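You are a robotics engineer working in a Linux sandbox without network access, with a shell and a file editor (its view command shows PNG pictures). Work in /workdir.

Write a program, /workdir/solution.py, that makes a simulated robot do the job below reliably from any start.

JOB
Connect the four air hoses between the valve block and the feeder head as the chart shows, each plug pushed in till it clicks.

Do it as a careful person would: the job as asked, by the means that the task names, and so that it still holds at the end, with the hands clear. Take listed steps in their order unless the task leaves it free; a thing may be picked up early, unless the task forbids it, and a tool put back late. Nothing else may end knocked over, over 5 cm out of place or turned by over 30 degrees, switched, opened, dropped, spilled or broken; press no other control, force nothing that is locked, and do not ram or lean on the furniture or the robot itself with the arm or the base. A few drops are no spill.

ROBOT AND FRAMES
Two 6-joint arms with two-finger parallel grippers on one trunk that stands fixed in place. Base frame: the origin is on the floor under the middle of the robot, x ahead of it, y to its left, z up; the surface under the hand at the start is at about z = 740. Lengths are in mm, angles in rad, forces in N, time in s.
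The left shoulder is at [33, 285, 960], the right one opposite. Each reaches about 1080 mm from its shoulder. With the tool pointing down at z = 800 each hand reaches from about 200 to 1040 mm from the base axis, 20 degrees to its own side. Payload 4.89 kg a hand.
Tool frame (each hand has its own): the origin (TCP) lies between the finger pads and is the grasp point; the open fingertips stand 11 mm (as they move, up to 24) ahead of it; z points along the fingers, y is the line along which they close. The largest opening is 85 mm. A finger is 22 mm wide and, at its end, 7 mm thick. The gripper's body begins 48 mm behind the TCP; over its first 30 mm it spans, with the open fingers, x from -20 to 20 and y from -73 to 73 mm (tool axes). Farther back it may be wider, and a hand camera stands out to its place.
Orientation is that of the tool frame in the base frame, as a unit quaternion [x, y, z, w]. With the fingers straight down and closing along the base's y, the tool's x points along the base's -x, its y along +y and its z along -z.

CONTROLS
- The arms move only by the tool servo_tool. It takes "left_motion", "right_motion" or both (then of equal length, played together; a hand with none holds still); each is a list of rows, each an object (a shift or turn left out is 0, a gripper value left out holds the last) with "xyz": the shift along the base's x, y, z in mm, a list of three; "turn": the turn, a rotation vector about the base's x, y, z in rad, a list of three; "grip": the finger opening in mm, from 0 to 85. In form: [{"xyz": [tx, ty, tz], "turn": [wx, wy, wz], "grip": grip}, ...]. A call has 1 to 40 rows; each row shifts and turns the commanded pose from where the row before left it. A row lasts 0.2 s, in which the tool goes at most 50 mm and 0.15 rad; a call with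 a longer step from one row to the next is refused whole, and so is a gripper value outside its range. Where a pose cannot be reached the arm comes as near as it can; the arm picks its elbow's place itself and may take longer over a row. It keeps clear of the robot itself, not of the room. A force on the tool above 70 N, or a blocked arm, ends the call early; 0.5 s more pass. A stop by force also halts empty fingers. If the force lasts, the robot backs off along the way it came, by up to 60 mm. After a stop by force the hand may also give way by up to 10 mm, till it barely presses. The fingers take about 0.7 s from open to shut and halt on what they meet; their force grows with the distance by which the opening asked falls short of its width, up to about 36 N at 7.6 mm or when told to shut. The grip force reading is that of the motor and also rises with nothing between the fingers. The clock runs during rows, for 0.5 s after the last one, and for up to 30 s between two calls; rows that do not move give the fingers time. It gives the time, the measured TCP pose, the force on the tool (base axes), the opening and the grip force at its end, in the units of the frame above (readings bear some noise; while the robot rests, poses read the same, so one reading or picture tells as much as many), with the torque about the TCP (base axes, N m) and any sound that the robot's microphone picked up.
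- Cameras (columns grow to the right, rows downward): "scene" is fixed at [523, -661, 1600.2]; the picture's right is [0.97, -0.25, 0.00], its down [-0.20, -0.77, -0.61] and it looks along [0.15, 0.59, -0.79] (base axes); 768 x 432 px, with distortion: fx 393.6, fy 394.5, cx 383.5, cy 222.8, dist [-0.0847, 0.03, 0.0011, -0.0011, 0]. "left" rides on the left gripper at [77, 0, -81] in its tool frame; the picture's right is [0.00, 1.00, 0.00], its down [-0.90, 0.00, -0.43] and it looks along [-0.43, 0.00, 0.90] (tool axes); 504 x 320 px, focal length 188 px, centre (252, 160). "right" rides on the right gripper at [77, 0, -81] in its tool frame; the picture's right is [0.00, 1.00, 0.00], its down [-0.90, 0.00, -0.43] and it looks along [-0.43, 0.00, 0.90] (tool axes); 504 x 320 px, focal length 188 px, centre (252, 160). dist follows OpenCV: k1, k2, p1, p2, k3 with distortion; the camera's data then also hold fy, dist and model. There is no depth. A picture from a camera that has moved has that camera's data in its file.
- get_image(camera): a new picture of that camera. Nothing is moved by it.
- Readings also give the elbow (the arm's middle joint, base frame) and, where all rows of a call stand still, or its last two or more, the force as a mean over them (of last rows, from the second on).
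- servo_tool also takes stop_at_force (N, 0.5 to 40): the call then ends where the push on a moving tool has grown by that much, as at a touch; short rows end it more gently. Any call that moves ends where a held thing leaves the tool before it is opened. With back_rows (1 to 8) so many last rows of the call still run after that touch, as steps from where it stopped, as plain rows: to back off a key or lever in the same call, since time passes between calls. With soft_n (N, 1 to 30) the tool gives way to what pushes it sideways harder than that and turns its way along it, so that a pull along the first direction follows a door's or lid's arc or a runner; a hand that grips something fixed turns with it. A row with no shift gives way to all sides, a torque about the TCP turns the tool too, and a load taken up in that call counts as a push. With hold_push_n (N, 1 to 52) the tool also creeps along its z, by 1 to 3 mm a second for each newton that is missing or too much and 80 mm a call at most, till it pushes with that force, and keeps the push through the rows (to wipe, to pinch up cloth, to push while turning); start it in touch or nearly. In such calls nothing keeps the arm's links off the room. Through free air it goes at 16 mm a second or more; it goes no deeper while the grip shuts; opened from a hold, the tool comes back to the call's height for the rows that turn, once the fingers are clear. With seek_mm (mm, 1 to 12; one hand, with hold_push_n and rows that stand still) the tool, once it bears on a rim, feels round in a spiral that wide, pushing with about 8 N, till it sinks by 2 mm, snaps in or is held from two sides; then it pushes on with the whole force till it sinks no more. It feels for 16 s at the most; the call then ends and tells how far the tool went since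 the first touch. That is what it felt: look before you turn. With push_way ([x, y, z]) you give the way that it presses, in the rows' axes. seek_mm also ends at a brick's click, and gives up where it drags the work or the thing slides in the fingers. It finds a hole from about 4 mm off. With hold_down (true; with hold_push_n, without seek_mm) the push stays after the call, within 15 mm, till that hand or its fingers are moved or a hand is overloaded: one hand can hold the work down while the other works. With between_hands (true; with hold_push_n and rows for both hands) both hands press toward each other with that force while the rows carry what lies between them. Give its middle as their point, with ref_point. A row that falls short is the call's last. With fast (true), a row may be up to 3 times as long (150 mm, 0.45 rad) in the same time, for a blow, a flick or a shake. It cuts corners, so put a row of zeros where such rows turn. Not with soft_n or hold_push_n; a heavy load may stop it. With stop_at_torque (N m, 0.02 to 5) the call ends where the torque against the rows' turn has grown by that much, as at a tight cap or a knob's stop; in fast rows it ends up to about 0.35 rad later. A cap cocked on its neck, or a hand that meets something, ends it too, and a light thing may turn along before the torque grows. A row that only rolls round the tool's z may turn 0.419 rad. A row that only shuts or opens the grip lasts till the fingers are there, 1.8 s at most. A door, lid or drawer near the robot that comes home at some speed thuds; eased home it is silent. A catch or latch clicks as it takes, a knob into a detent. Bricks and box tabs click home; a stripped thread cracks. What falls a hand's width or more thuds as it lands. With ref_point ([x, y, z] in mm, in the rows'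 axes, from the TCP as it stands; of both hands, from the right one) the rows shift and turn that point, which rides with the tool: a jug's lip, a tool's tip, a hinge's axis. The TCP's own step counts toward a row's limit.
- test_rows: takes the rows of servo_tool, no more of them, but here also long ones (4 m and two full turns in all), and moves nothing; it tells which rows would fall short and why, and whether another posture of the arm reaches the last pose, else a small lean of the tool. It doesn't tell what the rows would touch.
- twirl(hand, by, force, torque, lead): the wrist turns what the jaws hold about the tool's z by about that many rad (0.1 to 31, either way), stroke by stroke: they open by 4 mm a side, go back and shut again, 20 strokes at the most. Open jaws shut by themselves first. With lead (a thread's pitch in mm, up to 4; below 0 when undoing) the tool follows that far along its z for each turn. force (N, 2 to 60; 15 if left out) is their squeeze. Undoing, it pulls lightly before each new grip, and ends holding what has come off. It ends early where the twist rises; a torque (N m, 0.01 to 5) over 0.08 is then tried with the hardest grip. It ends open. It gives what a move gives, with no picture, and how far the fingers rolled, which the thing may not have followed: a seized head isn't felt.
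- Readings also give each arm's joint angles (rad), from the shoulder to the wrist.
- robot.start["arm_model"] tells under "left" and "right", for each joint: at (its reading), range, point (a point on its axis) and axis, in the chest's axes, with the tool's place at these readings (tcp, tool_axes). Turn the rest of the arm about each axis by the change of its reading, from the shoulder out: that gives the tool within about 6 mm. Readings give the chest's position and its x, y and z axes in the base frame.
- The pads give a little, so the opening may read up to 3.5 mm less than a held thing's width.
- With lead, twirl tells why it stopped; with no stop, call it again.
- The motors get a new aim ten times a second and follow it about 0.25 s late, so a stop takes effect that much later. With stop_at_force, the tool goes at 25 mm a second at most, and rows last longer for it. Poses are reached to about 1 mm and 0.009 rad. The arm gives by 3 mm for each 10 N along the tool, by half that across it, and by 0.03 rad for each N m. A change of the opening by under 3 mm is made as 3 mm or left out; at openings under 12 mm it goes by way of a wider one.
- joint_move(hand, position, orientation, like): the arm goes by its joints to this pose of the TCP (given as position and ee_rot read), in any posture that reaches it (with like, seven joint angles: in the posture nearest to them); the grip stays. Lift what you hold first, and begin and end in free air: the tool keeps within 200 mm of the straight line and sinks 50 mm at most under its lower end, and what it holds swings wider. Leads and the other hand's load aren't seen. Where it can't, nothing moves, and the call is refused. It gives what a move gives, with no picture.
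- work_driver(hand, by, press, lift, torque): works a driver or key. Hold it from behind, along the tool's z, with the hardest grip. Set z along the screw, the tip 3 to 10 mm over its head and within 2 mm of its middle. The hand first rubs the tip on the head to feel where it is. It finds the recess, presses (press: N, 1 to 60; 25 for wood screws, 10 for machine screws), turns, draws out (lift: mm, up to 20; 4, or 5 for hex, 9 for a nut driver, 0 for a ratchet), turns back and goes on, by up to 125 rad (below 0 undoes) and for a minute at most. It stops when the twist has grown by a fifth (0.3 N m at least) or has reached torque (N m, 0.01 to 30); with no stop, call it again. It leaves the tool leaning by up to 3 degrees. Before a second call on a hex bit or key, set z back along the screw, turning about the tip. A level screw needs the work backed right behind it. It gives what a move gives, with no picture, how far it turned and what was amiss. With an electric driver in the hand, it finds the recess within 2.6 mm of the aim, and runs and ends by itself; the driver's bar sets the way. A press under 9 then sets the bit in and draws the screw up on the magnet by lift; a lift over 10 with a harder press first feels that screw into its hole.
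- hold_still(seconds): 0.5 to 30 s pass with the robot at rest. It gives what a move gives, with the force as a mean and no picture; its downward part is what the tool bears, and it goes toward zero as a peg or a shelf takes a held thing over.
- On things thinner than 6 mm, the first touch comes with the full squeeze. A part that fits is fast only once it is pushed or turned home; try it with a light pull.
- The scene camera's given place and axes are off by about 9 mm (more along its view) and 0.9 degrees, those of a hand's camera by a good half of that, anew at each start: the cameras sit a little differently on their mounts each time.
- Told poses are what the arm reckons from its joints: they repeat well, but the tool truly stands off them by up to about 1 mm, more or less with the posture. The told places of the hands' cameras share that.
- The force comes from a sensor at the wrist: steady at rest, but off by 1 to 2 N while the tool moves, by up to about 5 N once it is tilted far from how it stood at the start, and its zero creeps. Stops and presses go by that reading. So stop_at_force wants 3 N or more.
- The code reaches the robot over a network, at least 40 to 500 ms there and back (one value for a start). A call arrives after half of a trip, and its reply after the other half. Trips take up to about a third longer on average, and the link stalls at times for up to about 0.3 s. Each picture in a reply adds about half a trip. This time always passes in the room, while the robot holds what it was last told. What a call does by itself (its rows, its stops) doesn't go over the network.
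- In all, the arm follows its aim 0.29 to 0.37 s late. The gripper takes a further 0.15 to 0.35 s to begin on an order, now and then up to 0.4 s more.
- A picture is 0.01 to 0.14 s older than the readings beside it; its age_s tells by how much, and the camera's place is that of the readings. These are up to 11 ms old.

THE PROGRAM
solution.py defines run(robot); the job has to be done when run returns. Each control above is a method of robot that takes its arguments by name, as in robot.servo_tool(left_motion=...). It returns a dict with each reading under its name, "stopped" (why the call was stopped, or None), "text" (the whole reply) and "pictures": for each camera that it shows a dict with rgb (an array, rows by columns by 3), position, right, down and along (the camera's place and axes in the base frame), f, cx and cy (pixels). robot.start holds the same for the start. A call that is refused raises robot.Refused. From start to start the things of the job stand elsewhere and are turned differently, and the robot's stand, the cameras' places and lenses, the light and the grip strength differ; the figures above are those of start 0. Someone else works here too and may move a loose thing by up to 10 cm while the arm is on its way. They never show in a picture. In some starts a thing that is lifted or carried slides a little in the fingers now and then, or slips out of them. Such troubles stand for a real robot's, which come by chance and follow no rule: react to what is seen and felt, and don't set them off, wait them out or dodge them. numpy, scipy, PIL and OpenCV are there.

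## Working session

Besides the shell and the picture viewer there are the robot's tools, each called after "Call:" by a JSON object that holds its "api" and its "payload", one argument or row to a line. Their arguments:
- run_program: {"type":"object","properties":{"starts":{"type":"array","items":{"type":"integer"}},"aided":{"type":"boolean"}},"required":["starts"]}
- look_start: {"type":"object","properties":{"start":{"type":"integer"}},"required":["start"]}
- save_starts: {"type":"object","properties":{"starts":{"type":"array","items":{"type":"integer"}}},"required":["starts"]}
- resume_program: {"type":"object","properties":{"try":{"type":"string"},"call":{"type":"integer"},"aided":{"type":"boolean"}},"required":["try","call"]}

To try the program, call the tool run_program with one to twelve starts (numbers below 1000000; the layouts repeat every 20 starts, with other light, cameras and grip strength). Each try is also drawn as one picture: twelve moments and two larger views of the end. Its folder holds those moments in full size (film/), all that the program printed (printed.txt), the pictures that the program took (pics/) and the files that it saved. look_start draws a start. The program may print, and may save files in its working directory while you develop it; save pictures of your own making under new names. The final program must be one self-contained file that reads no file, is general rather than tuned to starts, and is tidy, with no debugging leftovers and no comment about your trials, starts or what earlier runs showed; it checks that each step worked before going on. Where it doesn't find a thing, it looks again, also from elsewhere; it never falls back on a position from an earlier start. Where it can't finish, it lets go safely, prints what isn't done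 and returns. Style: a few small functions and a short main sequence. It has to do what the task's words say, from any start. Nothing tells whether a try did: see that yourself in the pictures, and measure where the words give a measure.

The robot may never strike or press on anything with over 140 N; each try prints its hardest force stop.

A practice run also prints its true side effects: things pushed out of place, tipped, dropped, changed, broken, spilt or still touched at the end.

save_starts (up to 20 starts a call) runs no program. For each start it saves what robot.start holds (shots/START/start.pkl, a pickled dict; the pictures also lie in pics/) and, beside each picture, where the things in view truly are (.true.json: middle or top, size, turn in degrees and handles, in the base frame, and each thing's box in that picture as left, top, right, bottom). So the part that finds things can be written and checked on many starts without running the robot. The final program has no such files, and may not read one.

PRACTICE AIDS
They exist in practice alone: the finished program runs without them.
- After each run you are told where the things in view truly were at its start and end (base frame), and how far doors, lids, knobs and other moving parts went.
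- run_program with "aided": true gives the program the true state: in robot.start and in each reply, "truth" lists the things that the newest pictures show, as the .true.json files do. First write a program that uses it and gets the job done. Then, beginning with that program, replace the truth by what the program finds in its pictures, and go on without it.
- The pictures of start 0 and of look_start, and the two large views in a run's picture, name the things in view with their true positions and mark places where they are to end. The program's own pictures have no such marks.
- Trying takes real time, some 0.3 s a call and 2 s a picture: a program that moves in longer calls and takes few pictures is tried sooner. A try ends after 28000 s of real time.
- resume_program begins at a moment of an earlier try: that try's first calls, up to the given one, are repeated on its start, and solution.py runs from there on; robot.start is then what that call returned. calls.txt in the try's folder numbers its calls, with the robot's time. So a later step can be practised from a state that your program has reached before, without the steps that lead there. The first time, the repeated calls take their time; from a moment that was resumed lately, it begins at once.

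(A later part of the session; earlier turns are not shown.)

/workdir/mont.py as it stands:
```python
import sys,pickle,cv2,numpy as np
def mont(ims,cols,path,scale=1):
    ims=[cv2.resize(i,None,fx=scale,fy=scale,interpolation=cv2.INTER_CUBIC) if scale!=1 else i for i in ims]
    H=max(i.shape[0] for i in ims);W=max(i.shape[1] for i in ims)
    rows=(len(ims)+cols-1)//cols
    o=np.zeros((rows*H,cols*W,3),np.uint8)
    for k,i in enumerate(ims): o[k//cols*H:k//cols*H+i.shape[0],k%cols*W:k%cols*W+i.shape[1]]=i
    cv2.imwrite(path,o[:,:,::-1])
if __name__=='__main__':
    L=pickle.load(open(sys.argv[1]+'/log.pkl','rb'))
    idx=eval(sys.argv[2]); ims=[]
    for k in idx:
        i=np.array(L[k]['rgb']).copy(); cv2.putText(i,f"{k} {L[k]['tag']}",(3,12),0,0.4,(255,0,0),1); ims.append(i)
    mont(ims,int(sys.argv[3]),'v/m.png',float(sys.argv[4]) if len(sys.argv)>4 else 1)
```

View /workdir/solution.py

```text
     1	"""Connect the four air hoses between the valve block and the feeder head.
     2	
     3	Lengths are in mm, angles in rad, forces in N, all in the robot's base frame.
     4	"""
     5	from collections import Counter
     6	from contextlib import contextmanager
     7	from dataclasses import dataclass
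     8	from itertools import count, product
     9	
    10	import cv2
    11	import numpy as np
    12	from scipy.optimize import least_squares
    13	from scipy.spatial import cKDTree
    14	from scipy.spatial.transform import Rotation
    15	from scipy.special import expit
    16	
    17	# The chart, and each block's ports from left to right.
    18	CHART = {"red": ("1", "CARRY"), "green": ("4", "BLOW"), "blue": ("3", "FOOT"), "yellow": ("2", "LIFT")}
    19	PORT_NAMES = (("1", "2", "3", "4"), ("LIFT", "CARRY", "BLOW", "FOOT"))
    20	
    21	BENCH = 740.0
    22	PORT_Z, PORT_PITCH, RING_IN, RING_OUT = BENCH + 47.6, 46.0, 4.7, 10.4
    23	# A plug's parts: (from, to, radius) along its axis, from the middle of the barrel.
    24	BARREL, COLLAR, NOSE, HOSE_END = (-13, 13, 7.4), (-22, -13, 5.1), (13, 27, 3.25), (-32, -22, 2.5)
    25	LYING_Z = BENCH + BARREL[2]
    26	PAINT = {"red": (180, 62, 58), "green": (70, 155, 90), "blue": (60, 100, 170),
    27	         "yellow": (200, 178, 55), "brass": (165, 130, 62), "bench": (186, 180, 164)}
    28	
    29	# The fingertips stand FINGER ahead of the TCP; a barrel is held GRIP ahead of it, with this lean.
    30	FINGER, GRIP, LEAN = 23.3, 19.6, np.radians(15)
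    31	SEAT = 14.0  # how deep a nose goes in
    32	PECKS = ((0, 2), (0, -2), (2, 0), (-2, 0), (0, 4), (0, -4), (2.5, 3), (-2.5, 3), (2.5, -3), (-2.5, -3))
    33	
    34	SIDE = {"left": 1.0, "right": -1.0}
    35	UP = np.array([0.0, 0.0, 1.0])
    36	DEG = np.pi / 180
    37	
    38	
    39	# ---------------------------------------------------------------- geometry
    40	
    41	def heading(yaw, pitch=0.0):
    42	    return np.array([np.cos(yaw) * np.cos(pitch), np.sin(yaw) * np.cos(pitch), np.sin(pitch)])
    43	
    44	
    45	def left_of(yaw):
    46	    return heading(yaw + np.pi / 2)
    47	
    48	
    49	def bearing(vector):
    50	    return np.arctan2(vector[1], vector[0])
    51	
    52	
    53	def wrap(angle):
    54	    return (angle + np.pi) % (2 * np.pi) - np.pi
    55	
    56	
    57	def length(vector):
    58	    return np.linalg.norm(vector, axis=-1)
    59	
    60	
    61	def distance_on_plan(points, others):
    62	    """Each point's distance from the nearest of the others, seen from above."""
    63	    return cKDTree(np.reshape(others, (-1, 3))[:, :2]).query(points[..., :2])[0]
    64	
    65	
    66	def turned(rotation_vector):
    67	    return Rotation.from_rotvec(rotation_vector).as_matrix()
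    68	
    69	
    70	def frame_of(yaw, roll=0.0, pitch=0.0):
    71	    """Columns: ahead, left and up. Roll tips the up axis to the right, pitch lifts the front."""
    72	    return Rotation.from_euler("ZXY", [yaw, roll, -pitch]).as_matrix()
    73	
    74	
    75	def tool_axes(yaw, roll=0.0, lean=0.0):
    76	    """Fingers down and closing across the yaw; lean takes the wrist back, roll to the right."""
    77	    return frame_of(yaw, roll, lean) * [-1, 1, -1]
    78	
    79	
    80	def grid(*spans):
    81	    """All combinations of the spans' values, with the coordinates in the last dimension."""
    82	    return np.stack(np.meshgrid(*spans, indexing="ij"), -1)
    83	
    84	
    85	@dataclass
    86	class Pose:
    87	    point: np.ndarray
    88	    frame: np.ndarray
    89	    score: float = 0.0
    90	
    91	    axis = property(lambda self: self.frame[:, 0])
    92	    yaw = property(lambda self: bearing(self.axis))
    93	    pitch = property(lambda self: np.arcsin(self.axis[2]))
    94	
    95	    def at(self, local):
    96	        return self.point + np.asarray(local) @ self.frame.T
    97	
    98	    def local(self, points):
    99	        return (points - self.point) @ self.frame
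   100	
   101	    def shifted(self, *local):
   102	        return Pose(self.at(local), self.frame)
   103	
   104	    def raised(self, height):
   105	        return Pose(self.point + height * UP, self.frame)
   106	
   107	    def inverse(self):
   108	        return Pose(-self.point @ self.frame, self.frame.T)
   109	
   110	    def __mul__(self, other):
   111	        return Pose(self.at(other.point), self.frame @ other.frame)
   112	
   113	
   114	class Setback(Exception):
   115	    """A step did not work out and has to be tried again."""
   116	
   117	
   118	@contextmanager
   119	def excused():
   120	    """Report a setback and go on."""
   121	    try:
   122	        yield
   123	    except Setback as setback:
   124	        print(setback)
   125	
   126	
   127	# ---------------------------------------------------------------- pictures
   128	
   129	class View:
   130	    """A hand camera's picture, read with what its arm has learnt of the camera's mount and colour cast."""
   131	
   132	    def __init__(self, arm, picture):
   133	        self.arm, self.picture = arm, picture
   134	        self.middle = np.array([picture["cx"], picture["cy"]]) - 0.5
   135	        self.rgb = (picture["rgb"] / arm.cast).astype(np.float32)
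   136	        self.grey = self.rgb.mean(2)
   137	        self.yellowness = np.clip(np.minimum(self.rgb[..., 0], 1.25 * self.rgb[..., 1]) - self.rgb[..., 2], 0, None)
   138	
   139	    def camera(self):
   140	        axes, mount = np.column_stack([self.picture[key] for key in ("right", "down", "along")]), self.arm.mount
   141	        return self.picture["position"] + axes @ mount[:3], axes @ turned(mount[3:6]), self.picture["f"] * (1 + mount[6])
   142	
   143	    eye = property(lambda self: self.camera()[0])
   144	
   145	    def project(self, points):
   146	        eye, axes, focal = self.camera()
   147	        local = (points - eye) @ axes
   148	        return local[..., :2] / np.maximum(local[..., 2:], 1e-3) * focal + self.middle
   149	
   150	    def rays(self):
   151	        _, axes, focal = self.camera()
   152	        pixels = grid(*map(np.arange, self.grey.shape))[..., ::-1]
   153	        rays = np.insert((pixels - self.middle) / focal, 2, 1.0, axis=-1) @ axes.T
   154	        return rays / length(rays)[..., None]
   155	
   156	    def sample(self, image, points):
   157	        """The image's values at a two-dimensional array of points."""
   158	        pixels = np.clip(self.project(points), -1e4, 1e4).astype(np.float32)
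   159	        return cv2.remap(image, pixels[..., 0], pixels[..., 1], cv2.INTER_LINEAR)
   160	
   161	    def likeness(self, colour, base):
   162	        """For each pixel, how far its colour has gone from a base colour to this one, whatever its shade."""
   163	        def chroma(rgb):
   164	            return (rgb @ np.array([1, -0.5 + 0.866j, -0.5 - 0.866j])) / (np.max(rgb, -1) + 20)
   165	
   166	        ratio = (chroma(self.rgb) - chroma(np.array(base))) / (chroma(np.array(PAINT[colour])) - chroma(np.array(base)))
   167	        return np.float32(ratio.real - 1.3 * abs(ratio.imag))
   168	
   169	    def tint(self, colour):
   170	        """For each pixel, from 0 to 1, how clearly it has this colour."""
   171	        floor = 0.42 if colour == "blue" else 0.22
   172	        return np.clip((self.likeness(colour, (0, 0, 0)) - floor) / (0.8 - floor), 0, 1)
   173	
   174	    def shows(self, colour):
   175	        """The pixels that have this colour, even if only a thin hose on the bench gives it to them."""
   176	        return np.float32(self.likeness(colour, PAINT["bench"]) > (0.47 if colour == "blue" else 0.25))
   177	
   178	    def shows_other(self, colour):
   179	        return sum(self.shows(name) for name in CHART if name != colour)
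   180	
   181	
   182	# ---------------------------------------------------------------- seeing plugs
   183	
   184	def plug_likeness(view, tint, brass, centres, yaw):
   185	    """How well a barrel with a nose before it and a hose behind it fits at each of the centres."""
   186	    axis = heading(yaw)
   187	    across = np.cross(centres - view.eye, axis)
   188	    across /= length(across)[:, None]
   189	
   190	    def probe(image, along, sideways):
   191	        s, t = grid(along, sideways).reshape(-1, 2).T
   192	        return view.sample(image, centres[:, None] + s[:, None] * axis + t[:, None] * across[:, None])
   193	
   194	    barrel = probe(tint, (-9, -3, 3, 9), (-4.5, 0, 4.5)).mean(1)
   195	    around = (probe(tint, (-9, 0, 9), (-12, 12)).mean(1) + probe(tint, (-24, 24), (-7, 7)).mean(1)) / 2
   196	    hose = probe(tint, (-32, -38), (-3, 0, 3)).reshape(-1, 2, 3).max(2).mean(1)
   197	    ends = hose + probe(brass, (20, 24), (0,)).mean(1) - probe(tint, (37, 43), (0,)).mean(1)
   198	    return barrel * (0.6 + 0.2 * ends) - 0.7 * around
   199	
   200	
   201	def lying_plugs(views, colour):
   202	    """Rough poses, best first, of the plugs of this colour that all the views show at the bench's height."""
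   203	    maps = [(view, view.tint(colour), view.tint("brass")) for view in views]
   204	    spots = grid(np.arange(-350, 350, 2.0), np.arange(-400, 400, 2.0), [0])[:, :, 0] + [*views[0].eye[:2], LYING_Z]
   205	    solid = np.min([cv2.blur(view.sample(tint, spots), (5, 5)) for view, tint, _ in maps], 0)
   206	    centres = spots[solid > 0.55][:20000]
   207	    if not len(centres):
   208	        return []
   209	    yaws = np.arange(-180, 180, 10) * DEG
   210	    scores = np.array([np.mean([plug_likeness(*m, centres, yaw) for m in maps], 0) for yaw in yaws])
   211	    best, plugs = scores.max(0), []
   212	    while best.max() > 0.42:
   213	        k = best.argmax()
   214	        plugs.append(Pose(centres[k], frame_of(yaws[scores[:, k].argmax()]), best[k]))
   215	        best[(length(centres - centres[k]) < 20) | (length(centres - plugs[-1].at([20, 0, 0])) < 12)] = 0
   216	    return plugs
   217	
   218	
   219	def coverage(eye, rays, plug, part, blur, swell=0.0):
   220	    """How much of each ray's pixel a cylindrical part of the plug covers."""
   221	    start, end, radius = part
   222	    offset = eye - plug.point
   223	    cos = rays @ plug.axis
   224	    sin = np.sqrt(1 - cos ** 2) + 1e-6
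   225	    side = rays @ np.cross(plug.axis, offset) / sin
   226	    along = (offset @ plug.axis - cos * (rays @ offset)) / sin ** 2
   227	    chord = np.sqrt(np.maximum(radius ** 2 - side ** 2, 0))
   228	    beyond = (abs(along - (start + end) / 2) - (end - start) / 2) * sin - chord * abs(cos)
   229	    return expit((radius - abs(side)) / blur + swell) * expit(swell - beyond / blur)
   230	
   231	
   232	def fit_plug(views, colour, guess, leeway):
   233	    """Fit the plug's outline to the views; the score tells how much of the barrel shows its colour.
   234	
   235	    The leeway says how far the guess may be off along, across and up, and in yaw and pitch.
   236	    """
   237	    yellow = float(colour == "yellow")
   238	    looks = {HOSE_END: (1, 0.7 * yellow), COLLAR: (0, 0), BARREL: (1, 0.7 * yellow), NOSE: (0.6 * yellow, 0.8)}
   239	    samples = []
   240	    for view in views:
   241	        rays = view.rays()
   242	        hidden = cv2.dilate(view.shows_other(colour), np.ones((5, 5))) > 0
   243	        near = (coverage(view.eye, rays, guess, (-29, 31, 13), 1.0) > 0.5) & ~hidden
   244	        near |= coverage(view.eye, rays, guess, (14, 31, 7), 1.0) > 0.5
   245	        seen = np.column_stack([view.tint(name)[near] for name in (colour, "brass")])
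   246	        samples.append((view.eye, rays[near], seen, 0.4 * length(guess.point - view.eye) / view.camera()[2]))
   247	
   248	    def pose(x):
   249	        x = x[:5] * leeway
   250	        return guess * Pose(x[:3], frame_of(x[3], 0, x[4]))
   251	
   252	    def draw(x, eye, rays, blur, paint):
   253	        drawn = 0
   254	        for part in sorted(looks, reverse=bool(guess.local(eye)[0] < 0)):
   255	            cover = coverage(eye, rays, pose(x), part, blur, -x[5] if part == COLLAR else x[5])
   256	            drawn = drawn + cover[:, None] * (np.array(paint(part)) - drawn)
   257	        return drawn
   258	
   259	    def misfit(x):
   260	        return np.concatenate([(draw(x, eye, rays, blur, looks.get) - seen).ravel()
   261	                               for eye, rays, seen, blur in samples] + [0.6 * x])
   262	
   263	    def score(eye, rays, seen, blur):
   264	        barrel, doubt = draw(fitted, eye, rays, blur, lambda part: [part == BARREL])[:, 0], 12 / blur ** 2
   265	        return (barrel @ seen[:, 0] + 0.55 * doubt) / (barrel.sum() + doubt)
   266	
   267	    fitted = least_squares(misfit, np.zeros(6), loss="soft_l1", f_scale=0.5, max_nfev=30).x
   268	    plug = pose(fitted)
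   269	    plug.score = min(score(*sample) for sample in samples)
   270	    return plug
   271	
   272	
   273	def strand(views, colour, around):
   274	    """The points near a place that all views show in this colour, and the same with those that one view has hidden."""
   275	    span = np.arange(-130, 130, 2.5)
   276	    points = grid(span, span, np.arange(2.5, 60, 2.5)).reshape(len(span), -1, 3) + [*around[:2], BENCH]
   277	    shown = np.array([view.sample(view.shows(colour), points) > 0.3 for view in views])
   278	    hidden = np.array([view.sample(view.shows_other(colour), points) > 0.3 for view in views])
   279	    return points[shown.all(0)], points[(shown | hidden).all(0) & (shown.sum(0) > 1)]
   280	
[1253 lines total]
```

View /workdir/runs/028_start507/film.png

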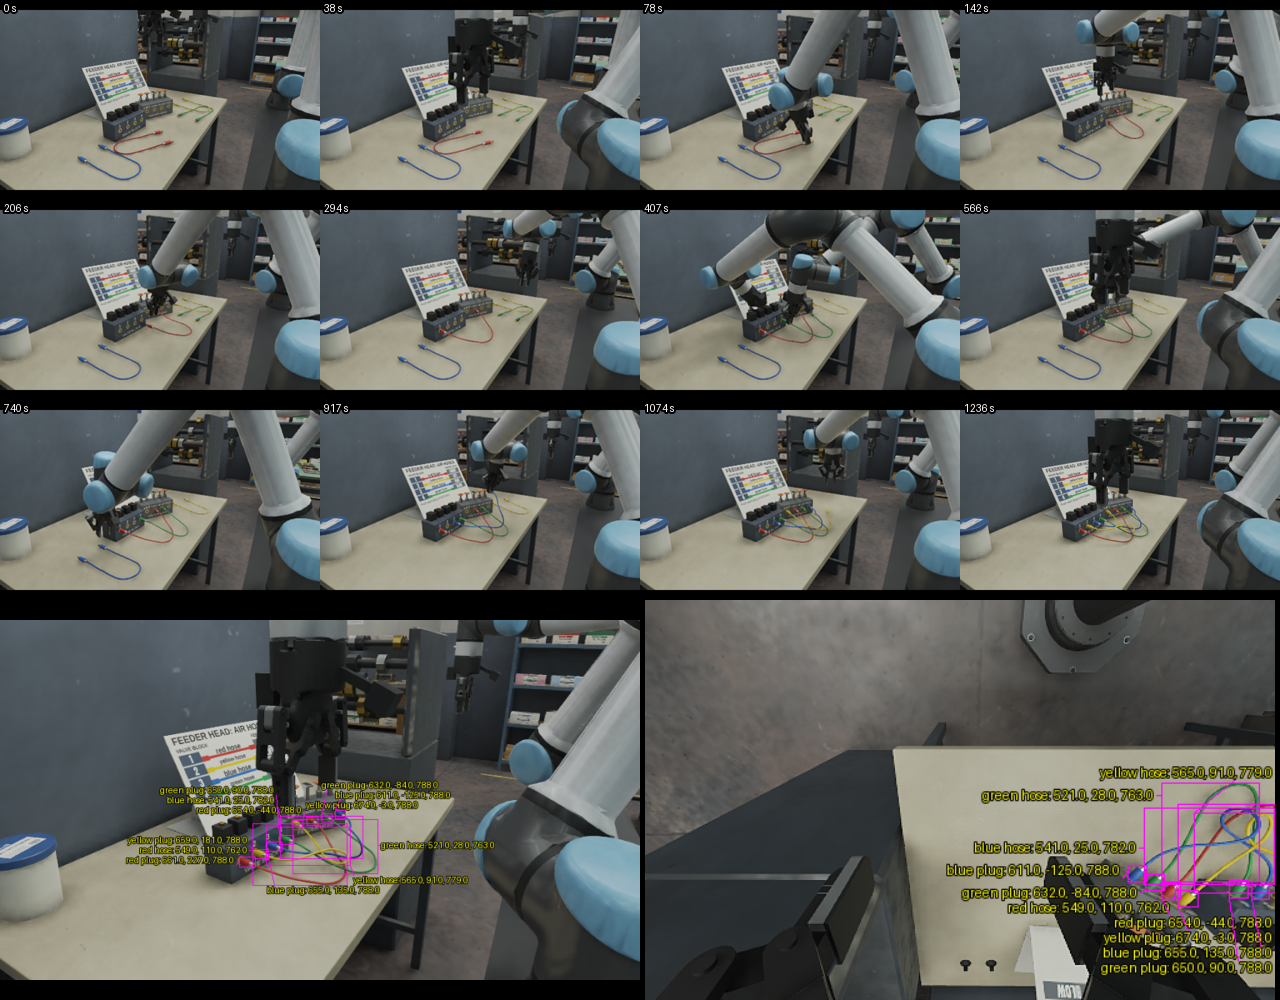

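View /workdir/runs/028_start516/film.png

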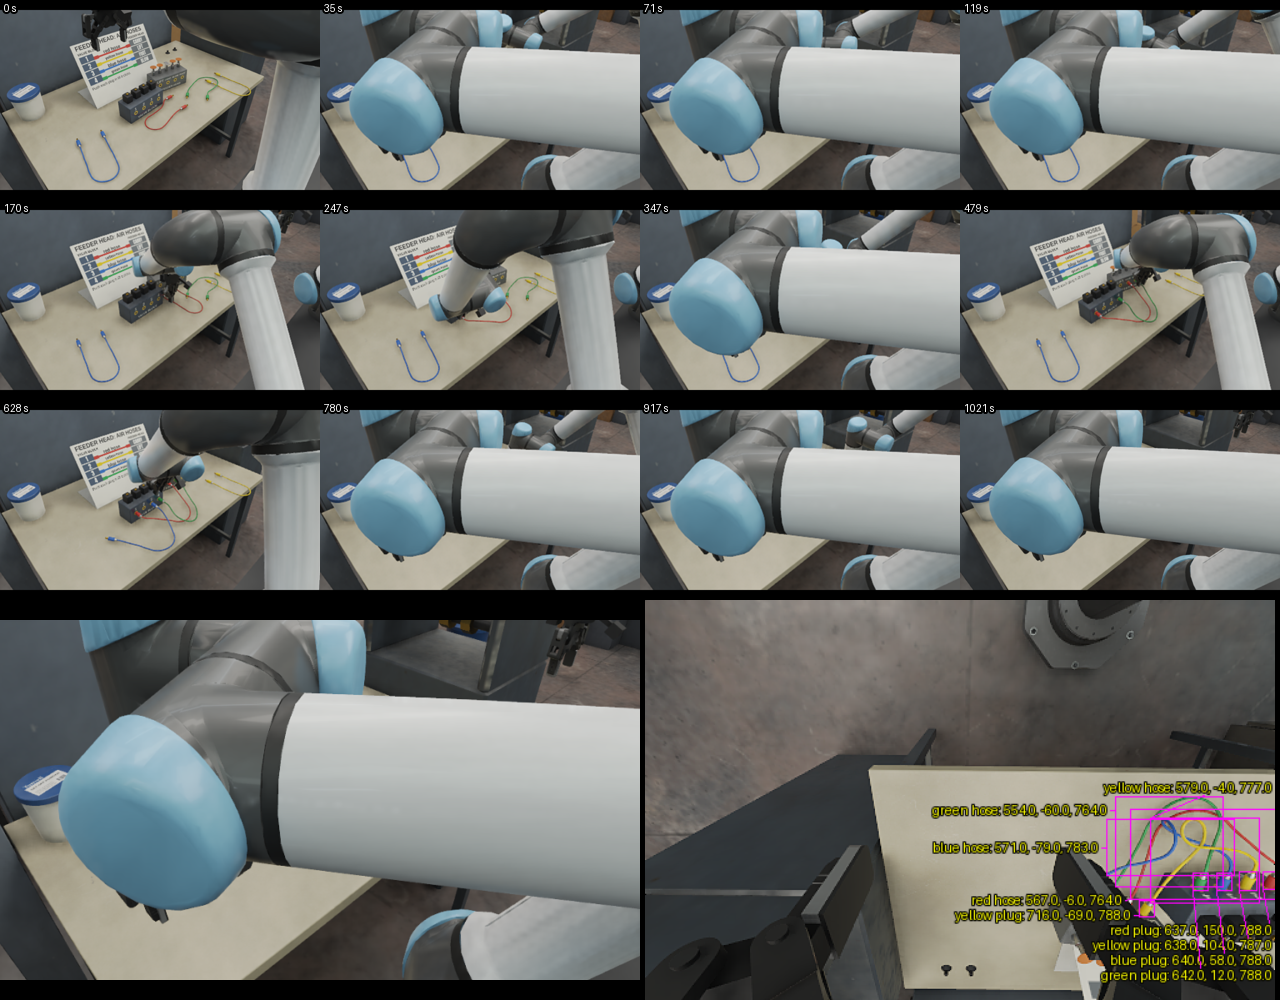

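```bash
cd /workdir && sed -n 880,1252p solution.py
```

```text
    """
    beside_it = Pose(tool.point + entry, tool.frame)
    arm.move(beside_it.shifted(0, 0, -60), guard=8)
    if entry.any():
        arm.move(beside_it.shifted(0, 0, -17), step=10, guard=8)
        arm.move(tool.shifted(0, 0, -17), step=10, guard=10)
    arm.move(tool.shifted(0, 0, -12), step=10, guard=8)
    arm.move(tool.shifted(0, 0, -9))
    arm.shift(14 * tool.frame[:, 2], rows=7, stop_at_force=6 if entry.any() else 4)
    return arm.pose.point[2] + 1 - tool.point[2]


def pick_up(cell, study, grasp, colour):
    """Take a plug from the bench, and note in the grasp whether the hold has come out true."""
    arm = cell.take(grasp.arm)
    arm.fly(grasp.tool.shifted(0, 0, -130).raised(55), grip=grasp.opening)
    arm.move(grasp.tool.shifted(0, 0, -70), guard=8)
    plug = study.plug
    if length(plug.point - grasp.tool.at([0, 0, GRIP])) < 15:
        plug = refit(study.views + [arm.look()], colour, plug)
    shift, turn = (plug.point - study.plug.point) * [1, 1, 0], frame_of(plug.yaw - study.plug.yaw)
    tool = Pose(grasp.tool.point + shift, turn @ grasp.tool.frame)
    entry = way_in(cell, grasp, study.others)
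    early = touch_down(arm, tool, entry)
    arm.servo([{"xyz": [0, 0, 1]}, {"grip": 0}])
    if arm.width < 1.5:
        raise Setback("the fingers missed the plug")
    pitch = plug.pitch if abs(plug.pitch) > 4 * DEG else 0.0
    height = LYING_Z + BARREL[1] * abs(np.sin(pitch))
    grasp.true &= abs(early) < 2.6 and abs(plug.point[2] - height) < 3 and pitch < LEAN and 13.5 < arm.width < 15.8
    if grasp.true:
        plug = Pose(np.array([*plug.point[:2], height + early]), frame_of(arm.angles(arm.pose)[0], 0, pitch))
        plug.point -= arm.pose.local(plug.point)[1] * arm.pose.frame[:, 1]
    arm.held, arm.colour, arm.full = arm.pose.inverse() * plug, colour, arm.width
    if entry.any():
        arm.shift(entry + 5 * UP, rows=3)


def free_spot(cell, arm, others):
    """A place near the held plug where it can be taken with a true hold, with no hose across the way there."""
    plug = arm.pose * arm.held
    ways = grid(*2 * [np.arange(-120, 121, 8)], [0]).reshape(-1, 3)
    spots = ways + [*plug.point[:2], LYING_Z]
    cost = np.maximum(length(ways), 60 - length(ways)) + 8 * np.maximum(68 - clearance(spots, cell.blocks), 0)
    cost += 8 * np.maximum(cell.front + 70 - spots[:, 0], 0) + 8 * np.maximum(30 - distance_on_plan(spots, others), 0)
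    paths = arm.pose.at([0, 0, GRIP]) + np.linspace(0, 1, 30)[:, None, None] * ways
    cost += 8 * np.maximum(cell.front + 10 - paths[-1, :, 0], 0)
    brushed = np.maximum(13 - distance_on_plan(paths, others[others[:, 2] > BENCH + 12]), 0)
    cost += 0.04 * length(ways) * np.mean(brushed ** 2, 0)
    repeats = sum(length(tool.point - arm.pose.point) < 60 for tool in cell.tried[:-1])
    cost += ways @ arm.chance.normal(0, 0.4 * min(repeats, 4), 3)
    for port in cell.ends(arm.colour):
        if port.plugged:
            span, side = port.pose.local(spots), np.sign(port.pose.local(plug.point)[1])
            cost += 5 * np.maximum(length(span) - 360, 0) + 0.5 * np.maximum(90 - side * span[:, 1], 0)
    for way in ways[np.argsort(cost)[:200]]:
        tools = [Pose(arm.pose.point + share * way, arm.pose.frame) for share in (0.3, 0.6, 1)]
        if arm.reaches(tools[-1]) and min(cell.room(tool, 15) for tool in tools) > 0:
            return Pose(plug.point + way, plug.frame)
    return plug


def come_clear(arm):
    """Take the empty hand up gently. If a hose has caught on it, work that off."""
    for way in ((0, 0, 0), (-50, 0, 30), (60, 0, 30), (0, 60, 30), (0, -60, 30)):
        with excused():
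            arm.move(arm.pose.shifted(*way), guard=5)
            return arm.rise(BENCH + 250, guard=7)
    raise Setback("a hose has caught on the hand")


def lay_down(cell, arm, others=np.zeros((0, 3))):
    """Put the held plug down at a free place, or where its way there is barred."""
    with excused():
        if arm.pose.point[2] < BENCH + 35:
            arm.carry((arm.pose * arm.held).raised(10))
        arm.carry(free_spot(cell, arm, others), guard=4.5)
    cell.last_seen[arm.colour] = [arm.pose.point]
    if arm.holding:
        arm.shift([0, 0, BENCH + 15 - arm.pose.point[2]], rows=20, stop_at_force=4)
    arm.servo([{"xyz": [0, 0, 2]}, {"grip": max(arm.width + 10, 26)}])
    arm.held = None
    come_clear(arm)


# ---------------------------------------------------------------- plugging in

def above(port):
    """Where a held plug and the block's face are both in the camera's view, with no ring behind the plug."""
    return port.pose.shifted(-42, PORT_PITCH / 2 * (1 if port.index > 1 else -1), 100)


def bring_to(cell, arm, port):
    """Carry the held plug round the front of the blocks to above its port."""
    goal = above(port)
    plug = (arm.pose * arm.held).raised(130)
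    arm.carry(plug)
    side = np.sign(plug.point[1] - goal.point[1])
    for block, end in product(sorted(cell.blocks, key=lambda block: -side * block.place[1]), (side, -side)):
        way = np.linspace(plug.point, goal.point, 30) - 75 * UP
        corner = block.pose.shifted(-70, 130 * end, 95)
        if clearance(way, [block]).min() < 5 and (corner.point[1] - plug.point[1]) * side < 80:
            plug = arm.within_reach(corner * arm.held.inverse()) * arm.held
            arm.carry(plug)
    arm.carry(goal)


def take_aim(arm, port, roll):
    """See how the plug sits in the fingers and where the port is. Gives the pose for the nose at the hole."""
    views = [arm.look()]
    track(port.block, views)
    plug = fit_plug(views, port.colour, arm.pose * arm.held, np.array([4, 0.2, 0.1, 0.01, 0.06]))
    if plug.score < 0.6:
        raise Setback("the plug does not show in the fingers")
    arm.held = arm.pose.inverse() * plug
    rolled = Pose(np.zeros(3), frame_of(0, roll))
    arm.carry(port.pose.shifted(-69, 0, 70))
    arm.carry((port.pose * rolled).shifted(-69, 0, 10))
    if not track(port.block, views + [arm.look()]):
        raise Setback("the port does not show clearly")
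    return port.pose * rolled


def push(arm, hole, tip, force, deepest):
    """Push a point of the tool along the hole's axis till a click, the force or the depth, giving way sideways.

    Gives where the point got to and the force on it there, both in the hole's frame.
    """
    arm.servo([{}, {}, {}])
    rest, clicks, mouth = arm.force, arm.clicks, 0.0
    for _ in range(60):
        offset, load = hole.local(arm.pose.at(tip)), (arm.force - rest) @ hole.frame
        if load[0] < -3:  # after an early touch the depth counts from there
            mouth = min(mouth, offset[0])
        depth = offset[0] - mouth
        if arm.clicks > clicks or offset[0] > deepest or -load[0] > np.interp(depth, [1.5, 4], [9, force]):
            break
        step = np.clip(0.2 * load if depth > 3 or load[0] < -1.5 else -0.7 * offset, -1, 1)
        step[0] = 1.5 if -load[0] < 20 else 2.5
        arm.servo([{"xyz": (hole.frame @ step).tolist()}, {}, {}])
    arm.shift(hole.frame @ [0.35 * load[0], 0, 0])
    return np.array([depth, *offset[1:]]), load


def start_plug(arm, port, hole):
    """Feel for the hole with the held plug, push it in as far as this hold allows, and let go."""
    clicks, nose = arm.clicks, arm.held.at([NOSE[1], 0, 0])
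    deepest = min(SEAT + 2, -arm.held.shifted(NOSE[1], 0, 0).local([-11, 0, FINGER])[0] - 1)
    pecks, aim = list(PECKS), hole
    for _ in range(len(PECKS) + 3):
        arm.carry(aim.shifted(-33, 0, 0), step=10)
        arm.carry(aim.shifted(-31, 0, 0), guard=None)
        offset, load = push(arm, aim, nose, 19, deepest)
        if offset[0] > 5 or not pecks:
            break
        arm.shift(-6 * hole.axis)
        # On the hole's bevel the sideways force points to its middle.
        on_bevel = length(load[1:]) > 0.3 * abs(load[0]) and offset[0] > 0.5
        aim = aim.shifted(0, *(offset + load / length(load[1:]))[1:]) if on_bevel else hole.shifted(0, *pecks.pop(0))
    port.clicked = arm.clicks > clicks
    if not port.clicked and (offset[0] <= 5 or load[0] > -3):
        arm.shift(-(offset[0] + 15) * hole.axis, rows=3)
        raise Setback("the plug does not find the hole")
    port.block.plugged.add(port.index)
    arm.grip(24)
    arm.held = None
    arm.rise(BENCH + 150)


def brace_pose(cell, arm, port):
    """A pose with the shut fingers just behind the block, as near to the port's axis as the arm gets."""
    for aside, roll, lean in product((0, 20, 40), (35, 45), (0, -12)):
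        frame = tool_axes(port.pose.yaw, -arm.side * roll * DEG, lean * DEG)
        tip = port.pose.at([98, arm.side * aside, 12])
        tool = Pose(tip - FINGER * frame[:, 2], frame)
        if arm.reaches(tool) and min(cell.room(tool.raised(height), 0) for height in (0, 30, 60)) > 0 \
                and abs(port.block.pose.local(tip)[1]) < 92:
            return tool


def see_plug_in(cell, arm, port):
    """The pose of the plug that sticks in a port."""
    views = look_from(cell.take(arm), [facing(port.pose.point, port.pose.yaw + turn, 20, 85, 110) for turn in (0.45, -0.45)])
    if not track(port.block, views):
        raise Setback("the port does not show clearly")
    plug = fit_plug(views, port.colour, port.pose.shifted(SEAT - 3 - NOSE[1], 0, 0), np.array([5, 2, 3, 0.1, 0.15]))
    if plug.score < 0.62:
        raise Setback("the plug has come out of its port")
    return plug


def hold_block(cell, arm, port):
    """Set the arm's shut fingers against the back of the port's block. Gives the way back, empty if it failed."""
    brace = brace_pose(cell, arm, port)
    if brace is None:
        return []
    way = [arm.within_reach(brace.raised(130).shifted(0, 0, -60)), brace.raised(70), brace]
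    try:
        arm.fly(way[0], grip=0)
        arm.move(way[1], guard=8)
        arm.move(brace, step=10, guard=8)
        arm.shift(-18 * port.pose.axis, rows=9, stop_at_force=5)
    except Setback as setback:
        print(setback)
        arm.park()
        return []
    return way[::-1]


def press_home(cell, port):
    """Take a started plug by its collar and push on its barrel, with the other hand behind the block."""
    def drawback(arm):
        cramped, alone = entry_roll(cell, arm, port)[1] < 0, brace_pose(cell, cell.other(arm), port) is None
        return cramped, alone, arm.stretch(Pose(port.pose.point, tool_axes(0, 0, LEAN)))

    arm = min(cell.arms, key=drawback)
    plug, roll = see_plug_in(cell, arm, port), entry_roll(cell, arm, port)[0]
    hole = port.pose * Pose(np.zeros(3), frame_of(0, roll))
    depth = port.depth_of(plug)
    frame = tool_axes(hole.yaw, roll, LEAN)
    tool = Pose(hole.at([depth - 54, 0, -2]) - GRIP * frame[:, 2], frame)
    arm.move(tool.shifted(0, 0, -70), grip=24)
    arm.move(tool, step=10, guard=8)
    arm.move(tool)
    arm.grip(0)
    way_back, clicks = hold_block(cell, cell.other(arm), port), arm.clicks
    _, load = push(arm, hole, arm.pose.local(hole.at([depth - 2.5, 0, 0])), 52, SEAT + (9 if way_back else 4))
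    port.clicked = arm.clicks > clicks or -load[0] > 50 or depth > SEAT - 2
    arm.grip(24)
    arm.move(tool)
    for pose in way_back:
        cell.other(arm).move(pose, step=20)
    cell.take(arm).rise(BENCH + 150)
    if not port.clicked:
        raise Setback("the plug has not clicked")


def make_way(cell, port):
    """If the other block stands too close before a port, push it a little aside."""
    if max(entry_roll(cell, arm, port)[1] for arm in cell.arms) > 3:
        return
    block = cell.neighbour(port.block)
    side, arm = np.sign(block.pose.local(port.pose.point)[1]), cell.nearest_arm(block.place)
    frame = tool_axes(block.pose.yaw, -side * 20 * DEG)
    tools = [Pose(block.pose.at([depth, 122 * side, 10]) - FINGER * frame[:, 2], frame) for depth in (40, 25, 12)]
    tool = next((tool for tool in tools if cell.room(tool, 0) > 3), tools[-1])
    arm.fly(tool.shifted(0, 0, -90), grip=0)
    arm.move(tool, guard=8)
    inward = -side * block.pose.frame[:, 1]
    arm.shift(25 * inward, rows=10, stop_at_force=5)
    goal = arm.pose.point + 18 * inward
    for _ in range(10):
        if (goal - arm.pose.point) @ inward > 2:
            arm.shift(4 * inward, rows=2)
    arm.shift(-25 * inward, rows=2)
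    inspect(cell, block)


# ---------------------------------------------------------------- the job

def choose_hose(cell, colours):
    """A hose that lies before the blocks comes first, as the connected ones will arch over that place."""
    centre = np.mean([block.pose.at([-120, 0, 0]) for block in cell.blocks], 0)
    views = look_down(cell, centre - [50, 0, 0])
    for colour in colours:
        near = [plug for plug in rough_plugs(cell, views, colour) if length(plug.point - centre) < 250]
        if confirmed(views, colour, near):
            cell.last_seen[colour] = [plug.point for plug in near[:2]]
            return colour
    return colours[0]


def choose_end(cell, colour):
    """Which port of a hose comes next, and the plug for it."""
    free = [port for port in cell.ends(colour) if not port.plugged]
    plugs = loose_plugs(cell, colour, len(free))
    aside = np.mean([plug.point[1] for plug in plugs]) - np.mean([block.place[1] for block in cell.blocks])
    if abs(aside) > 225 or len(plugs) == 1:
        # Inner plug to the near port, so that the other plug stays clear of the hoses before the blocks.
        plug = min(plugs, key=lambda plug: aside * plug.point[1])
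        port = max(free, key=lambda port: aside * port.pose.point[1])
    else:
        # Front plug first; the left one of the pair goes to the left, so that the hose does not cross itself.
        plug, other = sorted(plugs, key=lambda plug: plug.point[0])
        leftward = (plug.point - other.point) @ left_of(bearing(plug.axis + other.axis))
        port = max(free, key=lambda port: leftward * port.pose.point[1])
    cell.last_seen[colour] = [(other.point + port.pose.at([-100, 0, 0])) / 2 for other in plugs if other is not plug] or [plug.point]
    return port, plug


def plug_in_next(cell, colour, rival=None):
    """Bring one more plug of a hose into its port, or to a place where it is easier to take.

    Gives the colour of a hose that lay on the plug. If such a rival has ridden along, that one is taken instead.
    """
    port, plug = choose_end(cell, colour)
    study = study_plug(cell, plug, colour)
    grasp = plan_grasp(cell, study, port)
    if rival and rival == study.rival and not grasp.true:
        plug_in_next(cell, rival)
        return None
    pick_up(cell, study, grasp, colour)
    if not grasp.true:
        lay_down(cell, grasp.arm, study.others)
        return study.rival
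    bring_to(cell, grasp.arm, port)
    hole = take_aim(grasp.arm, port, entry_roll(cell, grasp.arm, port)[0])
    start_plug(grasp.arm, port, hole)
    return None


def let_go(cell):
    """Put down what the hands hold and take them up."""
    for arm in 2 * cell.arms:
        with excused():
            if arm.holding:
                lay_down(cell, arm)
            arm.held = None
            if arm.pose.point[2] < BENCH + 130:
                arm.grip(max(arm.width, 24))
                come_clear(arm)


def connect(cell, colour):
    """Work at a hose till both its plugs have clicked, or till the same setback keeps coming."""
    rival, setbacks = None, Counter()
    for _ in range(16):
        started = [port for port in cell.ends(colour) if port.plugged and not port.clicked]
        try:
            if started:
                press_home(cell, started[0])
            elif not all(port.clicked for port in cell.ends(colour)):
                rival = plug_in_next(cell, colour, rival)
        except Setback as setback:
            print(f"{colour} hose: {setback}")
            let_go(cell)
            for block in cell.blocks:
                inspect(cell, block)
            setbacks[str(setback)] += 1
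            if setbacks[str(setback)] == 4:
                return


def connect_all(cell):
    """Go once through the hoses that are not yet connected, then look at every port."""
    for port in cell.ports:
        if not port.plugged:
            with excused():
                make_way(cell, port)
    colours = list(dict.fromkeys(port.colour for port in cell.ports if not port.clicked))
    while colours:
        colour = choose_hose(cell, colours) if colours[1:] else colours[0]
        colours.remove(colour)
        connect(cell, colour)
    for block in cell.blocks:
        inspect(cell, block)


def run(robot):
    cell = Cell(robot)
    for _ in range(4):
        with excused():
            if not cell.ports:
                survey(cell)
            connect_all(cell)
            if all(port.clicked for port in cell.ports):
                break
    for arm in 2 * cell.arms:
        with excused():
            arm.park()
    missing = [f"{colour} hose at {name}" for colour, pair in CHART.items() for name in pair
               if not any(port.clicked and port.name == name for port in cell.ports)]
    print("Not done: " + ", ".join(missing) if missing else "All four hoses are connected.")
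```

```bash
cd /workdir && for s in 507 516; do ls runs/028_start$s/pics/*.png | tail -8; tail -25 runs/028_start$s/calls.txt | cut -c1-200; done; grep -n "def inspect" -A32 solution.py
```

```text
runs/028_start507/pics/661_left.png
runs/028_start507/pics/663_left.png
runs/028_start507/pics/693_left.png
runs/028_start507/pics/695_left.png
runs/028_start507/pics/697_left.png
runs/028_start507/pics/700_right.png
runs/028_start507/pics/702_right.png
runs/028_start507/pics/704_right.png
623 1191.9 s servo_tool
624 1193.8 s servo_tool
625 1196.1 s servo_tool
626 1197.2 s servo_tool
627 1198.2 s servo_tool
628 1199.9 s servo_tool
629 1201.9 s servo_tool
630 1206.4 s servo_tool
631 1208.1 s servo_tool
632 1209.1 s servo_tool
633 1210.4 s servo_tool
634 1212.2 s servo_tool
635 1212.5 s get_image
636 1214.4 s servo_tool
637 1214.7 s get_image
638 1217.1 s servo_tool
639 1217.4 s get_image
640 1221.7 s servo_tool
641 1225.3 s servo_tool
642 1225.6 s get_image
643 1227.4 s servo_tool
644 1227.7 s get_image
645 1230.1 s servo_tool
646 1230.3 s get_image
647 1235.5 s servo_tool
runs/028_start516/pics/528_right.png
runs/028_start516/pics/531_right.png
runs/028_start516/pics/556_left.png
runs/028_start516/pics/558_left.png
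runs/028_start516/pics/560_left.png
runs/028_start516/pics/563_right.png
runs/028_start516/pics/565_right.png
runs/028_start516/pics/567_right.png
487 976.8 s servo_tool
488 978.4 s servo_tool
489 979.9 s servo_tool
490 981.5 s servo_tool
491 982.7 s servo_tool
492 984.2 s servo_tool
493 986.0 s servo_tool
494 987.2 s servo_tool
495 988.6 s servo_tool
496 992.8 s servo_tool
497 996.0 s servo_tool
498 997.1 s servo_tool
499 997.5 s get_image
500 999.4 s servo_tool
501 999.7 s get_image
502 1002.2 s servo_tool
503 1002.6 s get_image
504 1007.2 s servo_tool
505 1010.4 s servo_tool
506 1010.7 s get_image
507 1012.7 s servo_tool
508 1013.0 s get_image
509 1015.8 s servo_tool
510 1016.1 s get_image
511 1021.2 s servo_tool
703:def inspect(cell, block):
704-    """See where a block stands and which of its ports hold their plugs."""
705-    for back, height in ((120, 150), (200, 170)):
706-        poses = [facing(block.place[:3], block.place[3] + turn, 20, back, height) for turn in (0, 0.45, -0.45)]
707-        views = look_from(cell.nearest_arm(block.place), poses)
708-        if track(block, views):
709-            ports = [port for port in cell.ports if port.block is block]
710-            block.plugged = {port.index for port in ports if shows_plug(views, port)}
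711-            for port in ports:
712-                port.clicked = port.clicked and port.plugged and seated(views, port)
713-            return
714-    raise Setback("a block is not to be seen")
715-
716-
717-def rests_on_bench(plug, least_score=0.4):
718-    return plug.score > least_score and abs(plug.point[2] - LYING_Z - 4) < 11 and abs(plug.pitch) < 25 * DEG
719-
720-
721-def rough_plugs(cell, views, colour):
722-    return [plug for plug in lying_plugs(views, colour) if clearance(plug.point, cell.blocks) > 0]
723-
724-
725-def confirmed(views, colour, plugs):
726-    fitted = [fit_plug(views, colour, plug, np.array([8, 8, 4, 0.3, 0.1])) for plug in plugs[:3]]
727-    return [plug for plug in fitted if rests_on_bench(plug)]
728-
729-
730-def loose_plugs(cell, colour, wanted):
731-    """Look from place after place till so many plugs of this colour are found."""
732-    lookouts = [np.array([cell.front + x, cell.middle + y, BENCH])
733-                for x, y in ((140, 120), (140, -120), (330, 360), (330, -360), (140, 380), (140, -380), (280, 0))]
734-    hints = cell.last_seen.get(colour, [])
735-    if hints:
```

```bash
cd /workdir && cat > ends2.py <<'E'
import sys,glob,cv2,numpy as np
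from mont import mont
ims=[]
ds=sorted(glob.glob(f'runs/{sys.argv[1]}_start*'))
part=int(sys.argv[2])
for d in ds[part*6:part*6+6]:
    P=sorted(glob.glob(d+'/pics/*.png'),key=lambda p:int(p.split('/')[-1].split('_')[0]))
    for p in (P[-6],P[-3]):
        i=cv2.imread(p)[:,:,::-1][40:200,120:385]; i=cv2.resize(np.ascontiguousarray(i[::-1,::-1]),None,fx=1.6,fy=1.6,interpolation=cv2.INTER_CUBIC)
        cv2.putText(i,d.split('start')[1],(3,16),0,0.6,(255,0,255),2); ims.append(i)
mont(ims,4,f'v/m{part}.png',1)
E
python3 ends2.py 028 0; python3 ends2.py 028 1
```

```text
(no output)
```

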